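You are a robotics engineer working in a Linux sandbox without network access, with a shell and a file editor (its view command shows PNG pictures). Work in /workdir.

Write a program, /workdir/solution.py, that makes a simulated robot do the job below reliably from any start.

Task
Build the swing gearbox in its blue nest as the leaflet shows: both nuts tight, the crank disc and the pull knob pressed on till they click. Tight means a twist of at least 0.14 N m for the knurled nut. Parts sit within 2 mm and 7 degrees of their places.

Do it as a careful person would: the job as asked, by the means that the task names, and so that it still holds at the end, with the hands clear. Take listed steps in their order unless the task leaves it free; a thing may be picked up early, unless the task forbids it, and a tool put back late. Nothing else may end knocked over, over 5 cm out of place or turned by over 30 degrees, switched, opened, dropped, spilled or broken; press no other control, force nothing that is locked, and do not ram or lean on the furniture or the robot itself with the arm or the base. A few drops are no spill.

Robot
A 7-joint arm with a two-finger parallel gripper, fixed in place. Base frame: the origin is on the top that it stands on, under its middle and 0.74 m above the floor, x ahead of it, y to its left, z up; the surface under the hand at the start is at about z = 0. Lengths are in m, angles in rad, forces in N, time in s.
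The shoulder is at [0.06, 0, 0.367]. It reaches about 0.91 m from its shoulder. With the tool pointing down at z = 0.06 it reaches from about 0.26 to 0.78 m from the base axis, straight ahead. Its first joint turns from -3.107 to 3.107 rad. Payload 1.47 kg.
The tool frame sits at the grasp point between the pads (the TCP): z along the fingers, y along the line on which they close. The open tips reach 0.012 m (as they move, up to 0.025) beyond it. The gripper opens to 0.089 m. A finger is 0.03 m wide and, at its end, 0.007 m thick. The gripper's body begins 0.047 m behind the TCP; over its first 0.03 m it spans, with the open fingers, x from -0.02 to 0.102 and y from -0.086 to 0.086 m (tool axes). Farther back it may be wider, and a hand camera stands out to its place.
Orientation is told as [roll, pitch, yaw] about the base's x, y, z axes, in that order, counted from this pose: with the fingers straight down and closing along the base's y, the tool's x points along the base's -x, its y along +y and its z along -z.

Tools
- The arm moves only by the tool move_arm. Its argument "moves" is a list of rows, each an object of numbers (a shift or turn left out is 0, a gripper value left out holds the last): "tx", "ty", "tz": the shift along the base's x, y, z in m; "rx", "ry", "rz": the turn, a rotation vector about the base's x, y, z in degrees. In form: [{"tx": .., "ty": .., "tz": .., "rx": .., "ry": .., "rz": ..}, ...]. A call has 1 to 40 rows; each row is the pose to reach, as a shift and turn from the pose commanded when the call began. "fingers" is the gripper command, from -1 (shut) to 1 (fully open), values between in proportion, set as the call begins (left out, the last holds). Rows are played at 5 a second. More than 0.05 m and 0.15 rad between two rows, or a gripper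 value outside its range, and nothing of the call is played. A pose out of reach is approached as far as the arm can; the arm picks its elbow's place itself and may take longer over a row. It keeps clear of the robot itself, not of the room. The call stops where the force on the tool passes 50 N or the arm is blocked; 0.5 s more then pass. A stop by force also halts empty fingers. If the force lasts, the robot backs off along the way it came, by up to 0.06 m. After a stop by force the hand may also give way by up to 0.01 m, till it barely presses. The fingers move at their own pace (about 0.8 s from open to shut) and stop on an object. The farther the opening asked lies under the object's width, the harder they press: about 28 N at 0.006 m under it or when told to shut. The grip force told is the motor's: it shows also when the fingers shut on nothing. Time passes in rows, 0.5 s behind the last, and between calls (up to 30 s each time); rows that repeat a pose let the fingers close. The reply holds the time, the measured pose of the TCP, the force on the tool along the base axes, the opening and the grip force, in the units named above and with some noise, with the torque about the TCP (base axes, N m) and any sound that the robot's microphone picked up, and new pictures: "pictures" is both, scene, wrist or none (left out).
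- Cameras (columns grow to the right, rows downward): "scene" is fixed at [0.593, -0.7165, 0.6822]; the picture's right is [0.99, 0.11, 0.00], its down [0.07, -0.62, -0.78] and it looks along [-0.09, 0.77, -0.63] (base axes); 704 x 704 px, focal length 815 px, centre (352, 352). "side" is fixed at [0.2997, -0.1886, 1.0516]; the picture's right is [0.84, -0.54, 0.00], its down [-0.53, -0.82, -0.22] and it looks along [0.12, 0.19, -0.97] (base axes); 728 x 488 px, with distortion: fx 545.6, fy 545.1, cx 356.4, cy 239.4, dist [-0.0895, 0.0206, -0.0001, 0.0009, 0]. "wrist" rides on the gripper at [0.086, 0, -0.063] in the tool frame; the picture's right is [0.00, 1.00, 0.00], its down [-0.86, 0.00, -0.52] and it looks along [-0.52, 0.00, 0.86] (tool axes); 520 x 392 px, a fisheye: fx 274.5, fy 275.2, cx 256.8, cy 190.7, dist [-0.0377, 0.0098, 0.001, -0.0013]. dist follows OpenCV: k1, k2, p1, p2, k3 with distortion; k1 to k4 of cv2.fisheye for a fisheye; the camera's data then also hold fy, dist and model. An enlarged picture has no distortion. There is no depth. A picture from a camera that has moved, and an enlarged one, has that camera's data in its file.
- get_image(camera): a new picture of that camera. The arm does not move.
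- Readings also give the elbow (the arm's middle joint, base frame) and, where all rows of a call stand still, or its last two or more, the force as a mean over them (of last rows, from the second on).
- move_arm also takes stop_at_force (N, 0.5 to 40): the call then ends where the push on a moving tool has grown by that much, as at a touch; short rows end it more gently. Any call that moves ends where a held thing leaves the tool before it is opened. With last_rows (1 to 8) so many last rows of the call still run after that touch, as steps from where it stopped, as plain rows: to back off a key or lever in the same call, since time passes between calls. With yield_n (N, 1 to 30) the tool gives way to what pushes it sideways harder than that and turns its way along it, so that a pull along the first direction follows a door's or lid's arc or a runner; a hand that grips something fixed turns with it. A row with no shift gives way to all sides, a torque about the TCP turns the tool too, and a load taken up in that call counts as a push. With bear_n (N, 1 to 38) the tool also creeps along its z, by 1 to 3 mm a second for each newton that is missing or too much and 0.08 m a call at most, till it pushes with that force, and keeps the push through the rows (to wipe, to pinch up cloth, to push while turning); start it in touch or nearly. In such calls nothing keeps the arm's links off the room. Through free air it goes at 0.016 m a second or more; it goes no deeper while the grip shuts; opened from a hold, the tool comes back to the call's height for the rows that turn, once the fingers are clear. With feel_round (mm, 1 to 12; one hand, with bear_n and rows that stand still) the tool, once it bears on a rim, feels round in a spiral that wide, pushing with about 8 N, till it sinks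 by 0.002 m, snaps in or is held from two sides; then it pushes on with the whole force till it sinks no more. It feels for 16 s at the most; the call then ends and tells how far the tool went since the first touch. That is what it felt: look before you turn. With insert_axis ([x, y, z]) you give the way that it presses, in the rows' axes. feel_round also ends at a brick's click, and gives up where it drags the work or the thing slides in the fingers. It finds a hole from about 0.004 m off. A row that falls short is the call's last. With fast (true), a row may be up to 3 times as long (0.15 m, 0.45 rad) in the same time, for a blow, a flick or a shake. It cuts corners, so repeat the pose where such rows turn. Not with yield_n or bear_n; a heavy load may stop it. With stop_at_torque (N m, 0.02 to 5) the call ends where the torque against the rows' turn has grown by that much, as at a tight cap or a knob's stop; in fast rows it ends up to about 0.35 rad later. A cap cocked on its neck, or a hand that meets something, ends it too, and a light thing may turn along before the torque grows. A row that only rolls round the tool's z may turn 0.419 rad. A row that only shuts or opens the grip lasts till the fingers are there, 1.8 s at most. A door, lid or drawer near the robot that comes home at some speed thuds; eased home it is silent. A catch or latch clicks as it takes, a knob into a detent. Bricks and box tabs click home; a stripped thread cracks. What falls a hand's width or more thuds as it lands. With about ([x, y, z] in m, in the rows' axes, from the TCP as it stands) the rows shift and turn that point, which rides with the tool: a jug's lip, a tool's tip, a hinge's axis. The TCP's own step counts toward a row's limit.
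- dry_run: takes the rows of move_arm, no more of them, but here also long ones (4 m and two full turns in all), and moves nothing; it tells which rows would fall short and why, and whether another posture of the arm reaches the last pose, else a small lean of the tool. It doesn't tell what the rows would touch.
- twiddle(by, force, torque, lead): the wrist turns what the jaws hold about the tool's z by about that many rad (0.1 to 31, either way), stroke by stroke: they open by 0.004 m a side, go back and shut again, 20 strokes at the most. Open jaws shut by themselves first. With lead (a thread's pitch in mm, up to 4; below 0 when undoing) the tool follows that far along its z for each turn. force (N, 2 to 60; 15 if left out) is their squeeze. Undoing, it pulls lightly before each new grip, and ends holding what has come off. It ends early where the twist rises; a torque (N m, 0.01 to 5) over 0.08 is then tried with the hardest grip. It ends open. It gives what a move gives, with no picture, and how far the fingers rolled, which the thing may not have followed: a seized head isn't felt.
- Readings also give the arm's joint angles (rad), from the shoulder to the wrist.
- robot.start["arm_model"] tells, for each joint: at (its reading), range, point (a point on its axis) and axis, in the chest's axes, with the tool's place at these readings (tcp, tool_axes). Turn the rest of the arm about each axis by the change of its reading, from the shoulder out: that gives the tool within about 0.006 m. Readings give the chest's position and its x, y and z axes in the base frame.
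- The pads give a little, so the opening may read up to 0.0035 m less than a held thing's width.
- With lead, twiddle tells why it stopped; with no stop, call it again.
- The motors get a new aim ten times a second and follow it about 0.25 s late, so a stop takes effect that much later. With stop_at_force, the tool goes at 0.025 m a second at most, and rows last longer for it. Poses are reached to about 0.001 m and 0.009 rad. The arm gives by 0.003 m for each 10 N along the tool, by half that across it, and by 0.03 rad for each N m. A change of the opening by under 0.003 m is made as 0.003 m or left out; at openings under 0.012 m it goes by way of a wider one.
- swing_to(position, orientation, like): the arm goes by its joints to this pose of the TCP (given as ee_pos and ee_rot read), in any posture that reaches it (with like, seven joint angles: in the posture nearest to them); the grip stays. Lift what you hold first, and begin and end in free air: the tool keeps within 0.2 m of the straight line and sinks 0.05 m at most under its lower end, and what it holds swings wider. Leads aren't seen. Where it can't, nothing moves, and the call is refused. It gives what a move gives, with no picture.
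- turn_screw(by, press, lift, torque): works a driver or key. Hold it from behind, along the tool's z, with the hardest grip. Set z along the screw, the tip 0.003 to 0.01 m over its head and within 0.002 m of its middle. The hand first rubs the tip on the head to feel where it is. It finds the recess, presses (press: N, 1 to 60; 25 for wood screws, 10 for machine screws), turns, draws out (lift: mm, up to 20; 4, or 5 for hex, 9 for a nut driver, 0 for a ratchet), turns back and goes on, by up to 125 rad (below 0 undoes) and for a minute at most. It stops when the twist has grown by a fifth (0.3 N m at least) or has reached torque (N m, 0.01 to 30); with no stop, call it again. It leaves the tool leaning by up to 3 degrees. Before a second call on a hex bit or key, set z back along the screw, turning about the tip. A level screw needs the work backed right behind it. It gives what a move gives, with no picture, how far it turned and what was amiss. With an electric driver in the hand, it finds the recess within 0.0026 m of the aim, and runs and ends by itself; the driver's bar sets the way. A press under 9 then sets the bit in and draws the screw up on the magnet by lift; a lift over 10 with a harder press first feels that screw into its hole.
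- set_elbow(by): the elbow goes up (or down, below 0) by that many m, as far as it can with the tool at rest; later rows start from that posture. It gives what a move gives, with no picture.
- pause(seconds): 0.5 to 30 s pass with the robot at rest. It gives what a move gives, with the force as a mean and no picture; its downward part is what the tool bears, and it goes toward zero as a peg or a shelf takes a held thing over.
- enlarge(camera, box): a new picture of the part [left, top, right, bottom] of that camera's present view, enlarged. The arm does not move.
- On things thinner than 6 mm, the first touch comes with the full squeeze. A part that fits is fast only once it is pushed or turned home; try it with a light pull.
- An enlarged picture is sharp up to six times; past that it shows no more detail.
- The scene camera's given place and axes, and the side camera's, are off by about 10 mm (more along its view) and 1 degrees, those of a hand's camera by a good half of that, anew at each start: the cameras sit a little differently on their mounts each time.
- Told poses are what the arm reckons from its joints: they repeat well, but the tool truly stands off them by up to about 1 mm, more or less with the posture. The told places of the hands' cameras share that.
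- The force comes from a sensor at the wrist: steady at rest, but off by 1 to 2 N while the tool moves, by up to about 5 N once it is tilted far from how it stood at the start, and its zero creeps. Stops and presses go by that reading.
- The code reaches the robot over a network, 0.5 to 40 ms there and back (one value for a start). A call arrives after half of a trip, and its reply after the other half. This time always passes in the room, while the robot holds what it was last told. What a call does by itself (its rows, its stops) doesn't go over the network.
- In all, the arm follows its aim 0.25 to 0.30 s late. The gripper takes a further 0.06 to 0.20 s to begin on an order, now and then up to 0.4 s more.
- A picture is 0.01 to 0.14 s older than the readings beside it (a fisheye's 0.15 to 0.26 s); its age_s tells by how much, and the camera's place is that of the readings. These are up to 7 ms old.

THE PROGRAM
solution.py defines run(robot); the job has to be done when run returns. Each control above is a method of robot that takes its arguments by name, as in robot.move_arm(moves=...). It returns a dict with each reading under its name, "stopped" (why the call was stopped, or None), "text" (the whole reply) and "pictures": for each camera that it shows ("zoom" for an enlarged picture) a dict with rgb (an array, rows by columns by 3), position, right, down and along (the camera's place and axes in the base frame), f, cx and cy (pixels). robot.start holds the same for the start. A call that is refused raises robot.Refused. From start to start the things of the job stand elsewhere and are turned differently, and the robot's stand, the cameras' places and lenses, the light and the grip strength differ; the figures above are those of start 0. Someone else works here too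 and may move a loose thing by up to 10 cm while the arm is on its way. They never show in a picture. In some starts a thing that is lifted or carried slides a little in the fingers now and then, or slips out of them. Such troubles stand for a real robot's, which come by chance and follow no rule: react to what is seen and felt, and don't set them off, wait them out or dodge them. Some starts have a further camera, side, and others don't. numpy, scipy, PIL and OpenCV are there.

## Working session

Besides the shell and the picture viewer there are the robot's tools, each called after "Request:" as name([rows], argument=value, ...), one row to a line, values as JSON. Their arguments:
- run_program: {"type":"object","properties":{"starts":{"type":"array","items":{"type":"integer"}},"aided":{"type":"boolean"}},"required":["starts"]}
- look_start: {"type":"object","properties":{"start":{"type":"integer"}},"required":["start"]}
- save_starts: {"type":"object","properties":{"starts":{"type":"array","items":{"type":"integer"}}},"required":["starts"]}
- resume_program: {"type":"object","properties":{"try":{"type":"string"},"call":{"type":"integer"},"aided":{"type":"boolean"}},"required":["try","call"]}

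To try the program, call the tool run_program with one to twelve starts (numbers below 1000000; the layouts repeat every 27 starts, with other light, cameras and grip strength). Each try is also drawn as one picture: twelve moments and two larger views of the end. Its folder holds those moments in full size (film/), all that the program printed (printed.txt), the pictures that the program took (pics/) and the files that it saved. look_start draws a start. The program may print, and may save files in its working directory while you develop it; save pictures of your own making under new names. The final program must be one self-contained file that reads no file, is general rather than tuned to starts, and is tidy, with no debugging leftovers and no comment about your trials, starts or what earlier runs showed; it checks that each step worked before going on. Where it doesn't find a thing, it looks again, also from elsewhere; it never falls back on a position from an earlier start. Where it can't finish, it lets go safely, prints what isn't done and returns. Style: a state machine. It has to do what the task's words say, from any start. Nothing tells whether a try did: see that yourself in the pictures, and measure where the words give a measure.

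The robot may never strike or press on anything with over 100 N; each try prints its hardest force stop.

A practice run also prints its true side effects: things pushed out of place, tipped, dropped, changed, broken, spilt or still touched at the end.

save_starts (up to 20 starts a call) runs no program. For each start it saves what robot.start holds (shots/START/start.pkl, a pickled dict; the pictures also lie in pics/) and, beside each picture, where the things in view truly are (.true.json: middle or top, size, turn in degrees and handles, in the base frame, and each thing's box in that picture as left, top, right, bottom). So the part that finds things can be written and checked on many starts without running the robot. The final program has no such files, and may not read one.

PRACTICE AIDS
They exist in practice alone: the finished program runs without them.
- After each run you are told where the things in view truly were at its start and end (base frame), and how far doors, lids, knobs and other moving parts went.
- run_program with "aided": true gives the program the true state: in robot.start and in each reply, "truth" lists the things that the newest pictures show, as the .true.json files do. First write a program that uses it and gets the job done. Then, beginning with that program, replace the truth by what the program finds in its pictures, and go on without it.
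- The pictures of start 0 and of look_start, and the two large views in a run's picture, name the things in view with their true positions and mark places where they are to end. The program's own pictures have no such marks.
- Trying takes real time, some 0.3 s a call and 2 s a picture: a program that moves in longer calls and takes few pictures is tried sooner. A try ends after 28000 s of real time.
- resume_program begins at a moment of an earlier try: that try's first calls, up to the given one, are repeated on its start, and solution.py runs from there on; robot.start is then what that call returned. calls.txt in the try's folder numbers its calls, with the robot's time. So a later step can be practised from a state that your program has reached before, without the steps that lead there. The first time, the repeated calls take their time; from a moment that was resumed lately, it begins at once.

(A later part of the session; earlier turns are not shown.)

View /workdir/view/a.png

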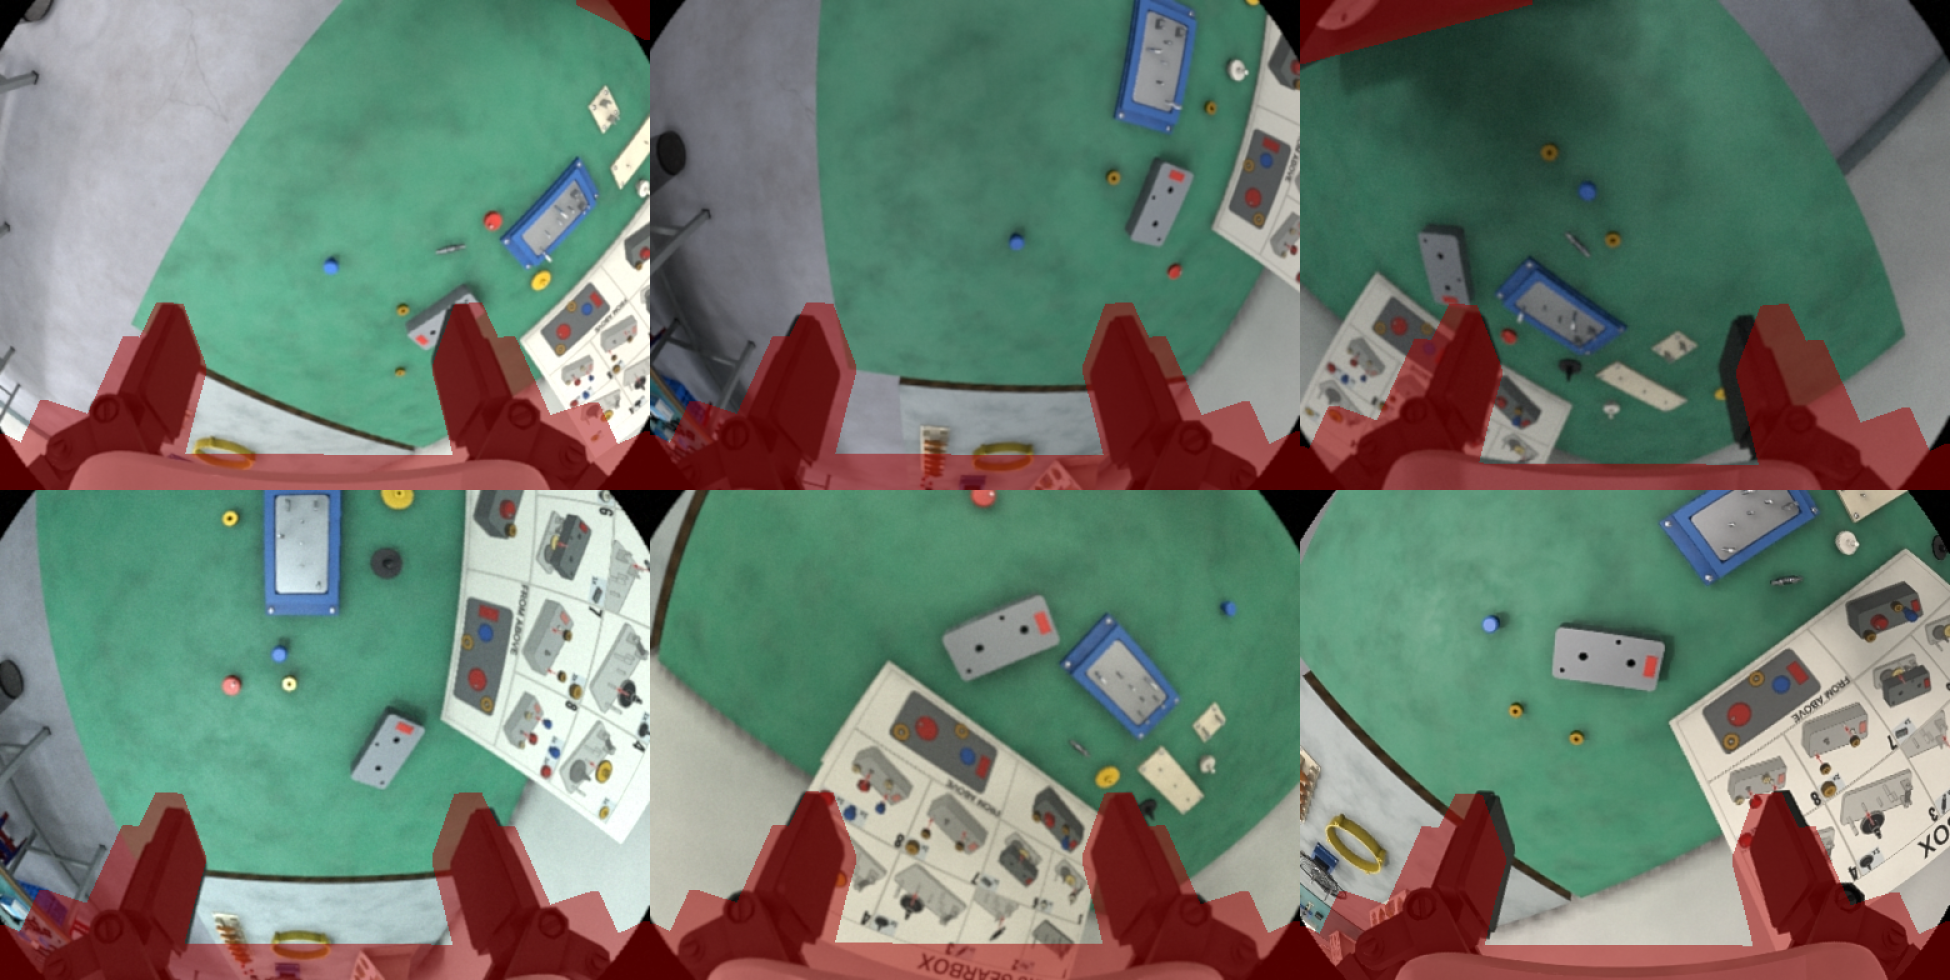

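```bash
cd /workdir; ls; wc -l src/*.py; cat src/a_geo.py src/b_models.py
```

```text
dev
mont.py
pics
runs
shots
solution.py
src
start0
view
  199 src/a_geo.py
   70 src/b_models.py
  258 src/c_vis.py
  223 src/d_arm.py
   50 src/e_eyes.py
  800 total
"""Builds the swing gearbox in its nest.

A state machine (class Job) surveys the bench, then takes each part through
find -> pick -> carry -> seat -> fasten -> check. Things are measured by fitting
the edges of simple solid models to the hand camera's pictures.
Poses are 4 x 4 matrices in the base frame; shapes are written in mm.
"""
import itertools
from dataclasses import dataclass

import cv2
import numpy as np
from scipy.spatial.transform import Rotation

MM = 1e-3
DEG = np.pi / 180
X, Y, Z = np.eye(3)
DOWN = np.diag([-1.0, 1.0, -1.0, 1.0])
SHOULDER = np.array([0.06, 0.0, 0.367])
FULL_OPENING = 0.089


# ---------------------------------------------------------------- geometry

def wrap(angle):
    return (angle + np.pi) % (2 * np.pi) - np.pi


def unit(v):
    return v / np.maximum(np.linalg.norm(v, axis=-1, keepdims=True), 1e-12)


def pose(at=(0, 0, 0), turn=(0, 0, 0)):
    """The pose with this position and this rotation vector."""
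    T = np.eye(4)
    T[:3, :3] = cv2.Rodrigues(np.array(turn, float))[0]
    T[:3, 3] = at
    return T


def frame(x, y, z, at):
    T = np.eye(4)
    T[:3] = np.column_stack([x, y, z, at])
    return T


def flat(x, y, z=0.0, yaw=0.0):
    return pose((x, y, z), (0, 0, yaw))


def along(axis, at):
    """A pose whose z is this axis, by the least turn from upright."""
    hinge = np.cross(Z, axis)
    hinge = unit(hinge) if np.linalg.norm(hinge) > 1e-6 else X
    return pose(at, hinge * angle_between(Z, axis))


def inverse(T):
    return np.linalg.inv(T)


def apply(T, points):
    return np.asarray(points) @ T[:3, :3].T + T[:3, 3]


def shifted(T, by):
    return pose(by) @ T


def turned(T, turn, about=None):
    """T, turned by a rotation vector in the base's axes about a point (its own origin)."""
    about = T[:3, 3] if about is None else about
    return pose(about, turn) @ pose(-about) @ T


def turn_between(A, B):
    return Rotation.from_matrix(B[:3, :3] @ A[:3, :3].T).as_rotvec()


def angle_between(a, b):
    return np.arctan2(np.linalg.norm(np.cross(a, b)), np.dot(a, b))


def gap_between(A, B):
    return np.linalg.norm(A[:3, 3] - B[:3, 3])


def yaw_of(T):
    return np.arctan2(T[1, 0], T[0, 0])


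def outward(point):
    """The level direction from the robot's column to a point."""
    return unit((point - SHOULDER) * [1, 1, 0])


def piece(z0, z1, r=0.0, top=None, size=None, at=(0, 0), hole=False):
    """An upright cylinder or cone (radius r to top), or a box (size) with corners of radius r."""
    core = (0, 0) if size is None else np.array(size) / 2 - r
    return np.r_[np.r_[at, core, r, r if top is None else top, z0, z1] * MM, hole]


class Shape:
    """A rigid thing: the union of its pieces, less those that are holes."""

    def __init__(self, *pieces):
        self.pieces = np.array(pieces)
        self.hole = self.pieces[:, 8] > 0
        rims = [[self.rim(p, p[4], p[6]), self.rim(p, p[5], p[7])] for p in self.pieces]
        self.hulls = [np.vstack([low[0], high[0]]) for (low, high), p in zip(rims, self.pieces) if not p[8]]
        self.rim_points, self.rim_tangents = map(np.vstack, zip(*itertools.chain(*rims)))
        self.points = np.vstack(self.hulls)
        self.low, self.high = self.points.min(0), self.points.max(0)
        self.middle = (self.low + self.high) / 2
        self.radius = np.linalg.norm(self.points - self.middle, axis=1).max()

    @staticmethod
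    def rim(p, r, z):
        """Points and tangents round a piece's outline."""
        step = max(1.2 * MM, (4 * (p[2] + p[3]) + 2 * np.pi * r) / 130)
        points, tangents = [], []
        for k, sign in enumerate([(1, 1), (-1, 1), (-1, -1), (1, -1)]):
            corner = np.r_[p[:2] + p[2:4] * sign, z]
            count = max(3, round(np.pi / 2 * r / step)) if r > 0 else 0
            for a in (k + (np.arange(count) + 0.5) / max(count, 1)) * np.pi / 2:
                points.append(corner + r * np.array([np.cos(a), np.sin(a), 0]))
                tangents.append([-np.sin(a), np.cos(a), 0])
            a = (k + 1) * np.pi / 2
            normal, tangent = np.array([np.cos(a), np.sin(a), 0]), np.array([-np.sin(a), np.cos(a), 0])
            length = 2 * p[2 + k % 2]
            for s in np.linspace(0, length, int(np.ceil(length / step)) + 1)[:-1]:
                points.append(corner + r * normal + s * tangent)
                tangents.append(tangent)
        return np.array(points), np.array(tangents)

    def distance(self, points):
        """Signed distance from points, in the shape's axes, to its surface."""
        x, y, z = np.moveaxis(np.asarray(points, np.float32), -1, 0)
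        solid, hollow = np.full(x.shape, 9.0, np.float32), -9.0
        for cx, cy, hx, hy, r0, r1, z0, z1, hole in self.pieces.tolist():
            dx, dy = np.abs(x - cx) - hx, np.abs(y - cy) - hy
            side = np.hypot(np.maximum(dx, 0), np.maximum(dy, 0)) + np.minimum(np.maximum(dx, dy), 0) - r0
            if r1 != r0:
                side -= (r1 - r0) * np.clip((z - z0) / (z1 - z0), 0, 1)
            if hole:
                hollow = np.maximum(hollow, -np.maximum(side, z0 - z))
                continue
            end = np.maximum(z0 - z, z - z1)
            outside = np.hypot(np.maximum(side, 0), np.maximum(end, 0))
            solid = np.minimum(solid, outside + np.minimum(np.maximum(side, end), 0))
        return np.maximum(solid, hollow)

    def edges(self, eye):
        """Points and tangents of the rims and of the upright outlines seen from an eye."""
        points, tangents = [self.rim_points], [self.rim_tangents]
        for p in self.pieces[~self.hole]:
            s = np.linspace(0, 1, int(np.clip((p[7] - p[6]) / MM, 1, 14)) + 2)[1:-1, None]
            for sign in np.array([(1, 1), (-1, 1), (-1, -1), (1, -1)]):
                corner = p[:2] + p[2:4] * sign
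                sight = eye[:2] - corner
                spread = np.arccos(min(1.0, p[4] / max(np.linalg.norm(sight), 1e-9)))
                for a in np.arctan2(sight[1], sight[0]) + np.array([-spread, spread])[:1 + (p[4] > 0)]:
                    normal = np.array([np.cos(a), np.sin(a)])
                    if p[4] == 0 or np.all(normal * sign > 0):
                        low, high = np.r_[corner + p[4] * normal, p[6]], np.r_[corner + p[5] * normal, p[7]]
                        points.append(low + s * (high - low))
                        tangents.append(np.tile(unit(high - low), (len(s), 1)))
        return np.vstack(points), np.vstack(tangents)

    def hides(self, points, eye, slack):
        """Which points have the shape, grown by slack, between them and the eye."""
        way = eye - points
        length = np.linalg.norm(way, axis=1)
        way = way / length[:, None] + 1e-9
        a, b = (self.low - slack - points) / way, (self.high + slack - points) / way
        enter, leave = np.maximum(np.minimum(a, b).max(1), 0), np.minimum(np.maximum(a, b).min(1), length)
        hidden = leave > enter
        steps = np.r_[np.geomspace(0.004, 0.12, 9), np.linspace(0.16, 0.98, 17)]
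        t = enter[hidden, None] + (leave - enter)[hidden, None] * steps
        hidden[hidden] = (self.distance(points[hidden, None] + t[..., None] * way[hidden, None]) < slack).any(1)
        return hidden


@dataclass
class Body:
    """A shape at a pose."""
    shape: Shape
    pose: np.ndarray

    def distance(self, points):
        return self.shape.distance(apply(inverse(self.pose), points))

    @property
    def middle(self):
        return apply(self.pose, self.shape.middle)

    @property
    def points(self):
        return apply(self.pose, self.shape.points)


# ---------------------------------------------------------------- the things

# The plate's frame: origin on the bench under its middle, x along it away from the worm.
PINS = {'white': (-26, 0), 'idler': (0, 0), 'crank': (26, 0)}
STUDS = [(-9, -21.5), (47, 19)]
CRADLE_X, PLATE_TOP, PIN_TOP, STUD_TOP, COVER_TOP = -44.8, 14, 29.2, 47, 39.3

NEST = Shape(piece(0, 7.6, size=(171.7, 85.9)), piece(7.6, 15.95, size=(140.6, 82.7)),
             piece(8, 15.95, size=(118.5, 60.4), hole=True))
PLATE = Shape(piece(8, PLATE_TOP, 5.8, size=(115.6, 57.5)),
              *[p for at in PINS.values() for p in (piece(PLATE_TOP, PIN_TOP - 1, 2, at=at),
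                                                    piece(PIN_TOP - 1, PIN_TOP, 2, top=1, at=at))],
              *[p for at in STUDS for p in (piece(PLATE_TOP, STUD_TOP - 1, 2.45, at=at),
                                            piece(STUD_TOP - 1, STUD_TOP, 2.45, top=1.45, at=at))],
              *[piece(PLATE_TOP, 25.4, size=(12.8, 4), at=(CRADLE_X, y)) for y in (-14.8, 14.8)],
              *[piece(25.4, 32.4, size=(3, 4), at=(CRADLE_X + x, y)) for x in (-4.9, 4.9) for y in (-14.8, 14.8)])
WORKSPACE = Shape(piece(0, 50, size=(124, 66)))
# The leaflet's frame: origin in the middle of its foot, y towards its back, where the bench ends.
LEAFLET = Body(Shape(piece(-2, 0, size=(420, 297), at=(0, 148.5))), pose(turn=X * 63.2 * DEG))
LEAFLET_BACK = Shape(piece(0, 4, size=(420, 193), at=(0, 96.5)), piece(0, 200, size=(300, 80), at=(0, 150)),
                     piece(0, 700, size=(1200, 100), at=(0, 270)))
ROBOT = [Body(Shape(piece(55, 100, size=(274, 344), at=(0, 50)), piece(0, 60, 100)), pose()),
         Body(Shape(piece(100, 112, 63, at=(60, 0)), piece(100, 430, 50, at=(60, 0))), pose()),
         Body(Shape(piece(100, 1200, 30, at=(-105, 168))), pose())]

WORM = Shape(piece(-21, 21, 3), piece(-12, 12, 4.3))
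CRANK = Shape(piece(0.2, 5, 19.3), piece(5, 17.8, 5.95), piece(17.8, 25.4, 4.5), piece(25.4, 33.2, 3),
              piece(33.2, 34, 3, top=2.3))
IDLER = Shape(piece(0.2, 6.5, 8.4), piece(6.5, 10, 18.35), piece(10, 19, 6), piece(15, 19, 2.3, hole=True))
WHITE = Shape(piece(0.2, 11.5, 8.4), piece(11.5, 18, 14.35), piece(18, 25.5, 4.5), piece(25.5, 35.3, 3),
              piece(35.3, 36.1, 3, top=2.3))
COVER = Shape(piece(0, 25.3, 6, size=(116, 58)), piece(25.3, 26.6, size=(12, 24), at=(-47, 0)),
              *[piece(22.5, 25.3, 4.8, at=PINS[name], hole=True) for name in ('white', 'crank')],
              *[piece(22.5, 25.3, 2.8, at=at, hole=True) for at in STUDS])
NUT = Shape(piece(0.1, 3.3, 5.5), piece(3.3, 12, 8.35), piece(0, 12, 2.8, hole=True))
KNOB = Shape(piece(0.2, 10, 6), piece(10, 18, 9.5), piece(18, 20, 9.5, top=7.5))
DISC = Shape(piece(0.2, 9.5, 12.5), piece(9.5, 11, 12.5, top=11))


def fingertip(opening):
    """How far the fingertips reach beyond the tool's origin."""
    return np.sqrt(0.055 ** 2 - (opening / 2 - 0.009) ** 2) - 0.0299


def hand_shape(opening):
    """The parts of the hand that can hide things from its camera, in the tool's frame."""
    half, tip = opening / 2 / MM, fingertip(opening) / MM
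    pieces = [piece(-110, -47, size=(42, 104))]
    for side in (-1, 1):
        pieces += [piece(tip - 17, tip - 1, size=(32, 7), at=(0, side * (half + 3.5))),
                   piece(tip - 50, tip - 17, size=(32, 13), at=(0, side * (half + 6.5))),
                   piece(tip - 66, tip - 48, size=(38, 26), at=(0, side * (half + 15))),
                   piece(tip - 95, tip - 64, size=(38, 42), at=(0, side * (half + 22)))]
    return Shape(*pieces)


def hand_balls(opening):
    """Balls (x, y, z, radius) that cover the hand, in the tool's frame; the fingers' come first."""
    half, tip = opening / 2 / MM, fingertip(opening) / MM
    balls = []
    for back, out, radius, xs in [(3.5, 3.5, 3.5, (-12, -8, -4, 0, 4, 8, 12)), (10, 3.5, 3.5, (-12.5, -6, 0, 6, 12.5)),
                                  (22, 6, 6, (-11, -4, 4, 11)), (34, 6, 6, (-11, 0, 11)), (46, 7, 7, (-10, 10)),
                                  (58, 15, 13, (-7, 7)), (74, 28, 14, (-6, 6))]:
        balls += [(x, side * (half + out), tip - back, radius) for x in xs for side in (-1, 1)]
    balls += [(0, y, -69, 23) for y in (-28, 0, 28)] + [(0, y, -100, 37) for y in (-20, 20)]
    balls += [(0, 0, -140, 48), (0, 0, -175, 57), (0, 0, -215, 50), (87, 0, -66, 23), (60, 0, -95, 14),
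              (-47, 0, -93, 26), (-47, 0, -122, 26)]
    return np.array(balls) * MM
```

```bash
cd /workdir; cat src/c_vis.py
```

```text
# ---------------------------------------------------------------- pictures

@dataclass
class Patch:
    """A patch of colour: its place (x along its length), size, pixels, and how much mat lies round it."""
    pose: np.ndarray
    length: float
    width: float
    area: np.ndarray
    on_mat: float


class View:
    """One picture, its camera, and its colours as they compare with the bench's mat."""

    def __init__(self, picture, mat=None):
        self.rgb = picture['rgb']
        self.size = np.array(self.rgb.shape[1::-1])
        self.told = self.eye = frame(picture['right'], picture['down'], picture['along'], picture['position'])
        self.focal = np.array([picture['f'], picture.get('fy', picture['f'])])
        self.centre = np.array([picture['cx'], picture['cy']])
        self.fisheye, self.dist = picture.get('model') == 'fisheye', picture.get('dist', (0, 0))
        self.hand = []
        self.smooth = cv2.GaussianBlur(self.rgb.astype(np.float32), (0, 0), 0.9)
        red, green, blue = np.moveaxis(np.log(self.smooth + 6), -1, 0)
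        tint = np.dstack([red - green, blue - green, green])
        greenish = (red - green < -0.3) & (blue < green) & (green > 3.4)
        self.mat = np.median(tint[greenish], 0) if greenish.mean() > 0.02 or mat is None else mat
        self.tint = tint - self.mat

    def bend(self, r):
        """The distance from the picture's centre, over the focal length, for a ray of slope r."""
        r = np.arctan(r) if self.fisheye else r
        return r * (1 + self.dist[0] * r ** 2 + self.dist[1] * r ** 4)

    def pixels(self, points):
        """The pixels of points given in the camera's frame."""
        slope = points[..., :2] / np.maximum(points[..., 2:], 1e-4)
        r = np.linalg.norm(slope, axis=-1, keepdims=True) + 1e-12
        return self.centre + self.focal * slope * self.bend(r) / r

    def project(self, points):
        return self.pixels(apply(inverse(self.eye), points))

    def ground(self, pixels, height=0.0):
        """Where the rays of these pixels meet a level plane."""
        bent = (np.asarray(pixels, float) - self.centre) / self.focal
        radius = np.linalg.norm(bent, axis=-1, keepdims=True) + 1e-12
        slopes = np.tan(np.linspace(0, 1.4 if self.fisheye else 1.1, 400))
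        slope = bent / radius * np.interp(radius, self.bend(slopes), slopes)
        rays = np.concatenate([slope, np.ones_like(radius)], -1) @ self.eye[:3, :3].T
        return self.eye[:3, 3] + rays * (height - self.eye[2, 3]) / np.minimum(rays[..., 2:], -1e-3)

    def inside(self, pixels, border=2):
        return np.all((pixels > border) & (pixels < self.size - 1 - border), -1)

    def scale(self, point):
        """Pixels to the metre at a point."""
        return self.focal[0] / max(apply(inverse(self.eye), point)[2], 0.01)

    def hidden(self, points, bodies):
        hidden = np.zeros(len(points), bool)
        for body in bodies + self.hand:
            T = inverse(body.pose)
            slack = 0.8 * MM if any(body is hand for hand in self.hand) else -0.2 * MM
            hidden |= body.shape.hides(apply(T, points), apply(T, self.eye[:3, 3]), slack)
        return hidden

    def mask(self, colour):
        """The pixels of a named colour."""
        red, blue, light = np.moveaxis(self.tint, -1, 0)
        neutral = (red > 0.27) & (red < 0.85) & (blue > -0.12) & (blue < 0.42)
        if colour == 'mat':
            return (red < 0.27) & (np.abs(blue - 0.3 * red) < 0.17)
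        if colour == 'blue':
            return (blue > 0.45) & (red < 0.45)
        if colour == 'red':
            return (red > 0.95) & (blue > -0.3)
        if colour == 'yellow':
            return blue < -0.35
        if colour == 'black':
            return neutral & (light < -0.6)
        if colour == 'cream':
            return neutral & (light > -0.1) & (blue < 0.07)
        return neutral

    def outline(self, body):
        """The pixels that a body covers."""
        mask = np.zeros(self.rgb.shape[:2], np.uint8)
        T = inverse(self.eye) @ body.pose
        for hull in body.shape.hulls:
            points = apply(T, hull)
            points = points[points[:, 2] > 0.003]
            if len(points):
                pixels = np.clip(self.pixels(points), -3000, 3000)
                cv2.fillConvexPoly(mask, cv2.convexHull(np.int32(pixels * 8)), 1, shift=3)
        return mask > 0

    def clear(self, bodies=()):
        """The pixels that neither the hand nor any of these bodies covers."""
        covered = np.zeros(self.rgb.shape[:2], np.uint8)
        for body in [*self.hand, *bodies]:
            covered |= self.outline(body)
        return cv2.dilate(covered, np.ones((7, 7))) == 0

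    def sample(self, image, points):
        """An image's values at the pixels of some points; 0 outside the picture."""
        pixels = self.project(points)
        column, row = np.moveaxis(np.clip(np.rint(pixels), 0, self.size - 1).astype(int), -1, 0)
        return image[row, column] * self.inside(pixels, 0)

    def patches(self, mask, height, closing=1):
        """The connected patches of a mask, as they would lie on a level plane."""
        mask = cv2.morphologyEx(np.uint8(mask), cv2.MORPH_CLOSE, np.ones((2 * closing + 1,) * 2))
        mat = self.mask('mat')
        found = []
        for contour in cv2.findContours(mask, cv2.RETR_EXTERNAL, cv2.CHAIN_APPROX_NONE)[0]:
            if len(contour) < 8:
                continue
            border = np.float32(self.ground(contour[:, 0], height)[:, :2] / MM)
            (x, y), sides, angle = cv2.minAreaRect(border)
            area = cv2.drawContours(np.zeros_like(mask), [contour], 0, 1, -1)
            ring = cv2.dilate(area, np.ones((11, 11))) > cv2.dilate(area, np.ones((5, 5)))
            found.append(Patch(flat(x * MM, y * MM, height, (angle + 90 * (sides[1] > sides[0])) * DEG),
                               max(sides) * MM, min(sides) * MM, area > 0, mat[ring].mean() if ring.any() else 0.0))
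        return found

    def contrasts(self, pixels, normals, width, run):
        """Colour steps along each normal, averaged over a run of edge: their strengths and offsets."""
        offsets = np.arange(-width - 2, width + 3)
        across = pixels[:, None] + offsets[:, None] * normals[:, None]
        tangents = normals[:, None, ::-1] * [1, -1]
        profile = np.mean([cv2.remap(self.smooth, np.float32(across + s * run * tangents), None, cv2.INTER_LINEAR,
                                     borderMode=cv2.BORDER_REPLICATE) for s in np.linspace(-1, 1, 7)], 0)
        change = profile[:, 2:] - profile[:, :-2]
        step = np.sqrt((change ** 2).mean(2) + 4 * change.var(2))
        before, here, after = step[:, :-2], step[:, 1:-1], step[:, 2:]
        contrast = here / (profile[:, 2:-2].mean(2) + 40)
        strength = ((here >= before) & (here > after)) * contrast ** 2 / (contrast ** 2 + 0.05 ** 2)
        shift = np.clip((after - before) / (2 * (2 * here - before - after) + 1e-6), -0.5, 0.5)
        return strength, offsets[2:-2] + shift


class Edges:
    """The visible edges of a body in a view, and how they move with the unknowns of a fit."""

    def __init__(self, view, body, blockers, places):
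        eye = inverse(places[0])[:3, 3]
        points, tangents = body.shape.edges(eye)
        pixels = view.pixels(apply(places[0], points))
        keep = view.inside(pixels) & (apply(places[0], points)[:, 2] > 0.01)
        keep[keep] = ~view.hidden(apply(body.pose, points[keep]),
                                  [body] + [b for b in blockers if b.shape is not body.shape])
        points, tangents, self.pixels = points[keep], tangents[keep], pixels[keep]
        self.normals = unit(view.pixels(apply(places[0], points + 1e-4 * tangents)) - self.pixels)[:, ::-1] * [1, -1]
        self.motion = np.stack([((view.pixels(apply(T, points)) - self.pixels) * self.normals).sum(1)
                                for T in places[1:]], 1)
        self.view, self.scale = view, view.scale(body.middle)
        self.noise = np.full(len(points), np.hypot(0.6, 0.12 * MM * self.scale))

    def measure(self, width):
        return self.view.contrasts(self.pixels, self.normals, width, max(1.5, 0.9 * MM * self.scale))


def fit(scene, spread, blockers=(), search=1.0):
    """Finds the unknowns x for which the edges of scene(x) lie on edges in the pictures.

    scene(x) lists (view, camera pose, body); spread is how far from 0 each unknown may well be.
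    Gives x and the share of the edges that were found.
    """
    spread = np.asarray(spread, float)
    random, u, support = np.random.default_rng(0), np.zeros(len(spread)), 0.0
    for reach in (search, 0.2 * search, 0.0):
        trials = [scene((u + d) * spread) for d in np.vstack([0 * u, 0.02 * np.eye(len(u))])]
        groups = [Edges(sights[0][0], sights[0][2], list(blockers), [inverse(eye) @ b.pose for _, eye, b in sights])
                  for sights in zip(*trials)]
        groups = [g for g in groups if len(g.pixels) > 5]
        if not groups:
            return u * spread, 0.0
        J = np.vstack([g.motion for g in groups]) / 0.02
        noise = np.concatenate([g.noise for g in groups])
        weight = np.concatenate([np.full(len(g.noise), min(1, 60 / len(g.noise))) for g in groups])
        sway = reach * np.linalg.norm(J, axis=1)
        width = int(np.clip(2.5 * np.percentile(sway, 90) + 3 * noise.max(), 4, 90))
        strength, offset = map(np.vstack, zip(*[g.measure(width) for g in groups]))
        blur = np.maximum(noise, 0.12 * sway)
        starts = [0 * u]
        if reach:
            sigma = float(np.median(blur))
            table = np.minimum(cv2.GaussianBlur(np.float32(strength), (2 * int(3 * sigma) + 1, 1), sigma) * 2.5 * sigma, 1)
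            tries = reach * random.normal(size=(2000, len(u))) * random.uniform(0.3, 1.3, (2000, 1))
            some = slice(None, None, 1 + len(J) // 500)
            column = np.clip(np.rint(tries @ J[some].T).astype(int) + width, 0, 2 * width)
            merit = table[some][np.arange(column.shape[1]), column] @ weight[some]
            starts += list(tries[np.argsort(-merit)[:4]])
        results = []
        for d in starts:
            for sigma in np.linspace(1.5 * blur, noise, 8):
                error = offset - (J @ d)[:, None]
                likely = strength ** 2 * np.exp(-0.5 * (error / sigma[:, None]) ** 2)
                total = likely.sum(1) + 1e-9
                w = weight * total / (total + 0.15) / sigma ** 2
                pull = J.T @ (w * (likely * error).sum(1) / total) - (u + d)
                d = d + np.linalg.solve(J.T @ (w[:, None] * J) + np.eye(len(u)), pull)
            found = (strength * np.exp(-0.5 * ((offset - (J @ d)[:, None]) / (1.5 * noise[:, None])) ** 2)).max(1)
            results.append((found @ weight - 0.25 * (u + d) @ (u + d), found @ weight / weight.sum(), d))
        _, support, d = max(results, key=lambda result: result[0])
        u = u + d
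    return u * spread, support


def fit_body(body, views, shift, turn=(0, 0, 0), blockers=(), axes=np.eye(3), search=1.0):
    """Fits a body's pose, free to shift along and to turn about the given axes by about so much."""
    def moved(x):
        return Body(body.shape, shifted(turned(body.pose, axes @ x[3:], body.middle), axes @ x[:3]))

    def scene(x):
        trial = moved(x)
        return [(view, view.eye, trial) for view in views]

    x, support = fit(scene, np.r_[shift, turn], blockers, search)
    return moved(x), support


def find_nest(views):
    """The pose of the blue patch most like the nest, but for half a turn; or None."""
    found = []
    for view in views:
        for patch in view.patches(view.mask('blue'), 10 * MM):
            misfit = abs(np.log(patch.length / 0.175 + 1e-9)) + abs(np.log(patch.width / 0.09 + 1e-9))
            if misfit < 0.8 and patch.on_mat > 0.3 and np.linalg.norm((patch.pose[:3, 3] - SHOULDER)[:2]) < 0.85:
                found.append((misfit - 0.3 * patch.on_mat, shifted(patch.pose, -10 * MM * Z)))
    return min(found, key=lambda item: item[0])[1] if found else None


def find_leaflet(views, nest):
    """The leaflet's pose, from the line where its paper meets the mat behind the nest; or None."""
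    xs = np.linspace(-205, 205, 28)
    paper = [(x, 6, 6) for x in xs] + [(x, 6, 6) for x in (-205, -198, 198, 205) for _ in range(3)]
    mat = [(x, -8, 0) for x in xs] + [(x, 2, 0) for x in (-222, -215, 215, 222) for _ in range(3)]
    points, sign = np.array(paper + mat) * MM, np.repeat([1, -1], len(paper))
    images = [cv2.blur(np.float32(1 - 2 * view.mask('mat')) * view.clear(ROBOT), (3, 3)) for view in views]
    random, best, spread = np.random.default_rng(0), np.array([0, 0.17, 0]), np.array([0.2, 0.1, 0.22])
    for count in (5000, 1200, 500):
        x, y, yaw = (best + spread * random.uniform(-1, 1, (count, 3))).T[..., None]
        at = apply(nest, np.stack([x + np.cos(yaw) * points[:, 0] - np.sin(yaw) * points[:, 1],
                                   y + np.sin(yaw) * points[:, 0] + np.cos(yaw) * points[:, 1],
                                   0 * x + points[:, 2]], -1))
        seen = np.clip(sum(view.sample(image, at) for view, image in zip(views, images)), -1, 1)
        merit = (seen * sign).mean(1)
        best, spread = np.c_[x, y, yaw][merit.argmax()], spread * [0.35, 0.15, 0.2]
    if merit.max() < 0.6:
        return None
    board = Body(LEAFLET.shape, nest @ flat(best[0], best[1], 0, best[2]) @ LEAFLET.pose)
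    board, _ = fit_body(board, views, (4 * MM, 2 * MM, 0.1 * MM), (0, 0, 0.7 * DEG), ROBOT, nest[:3, :3])
    return board.pose @ inverse(LEAFLET.pose)
```

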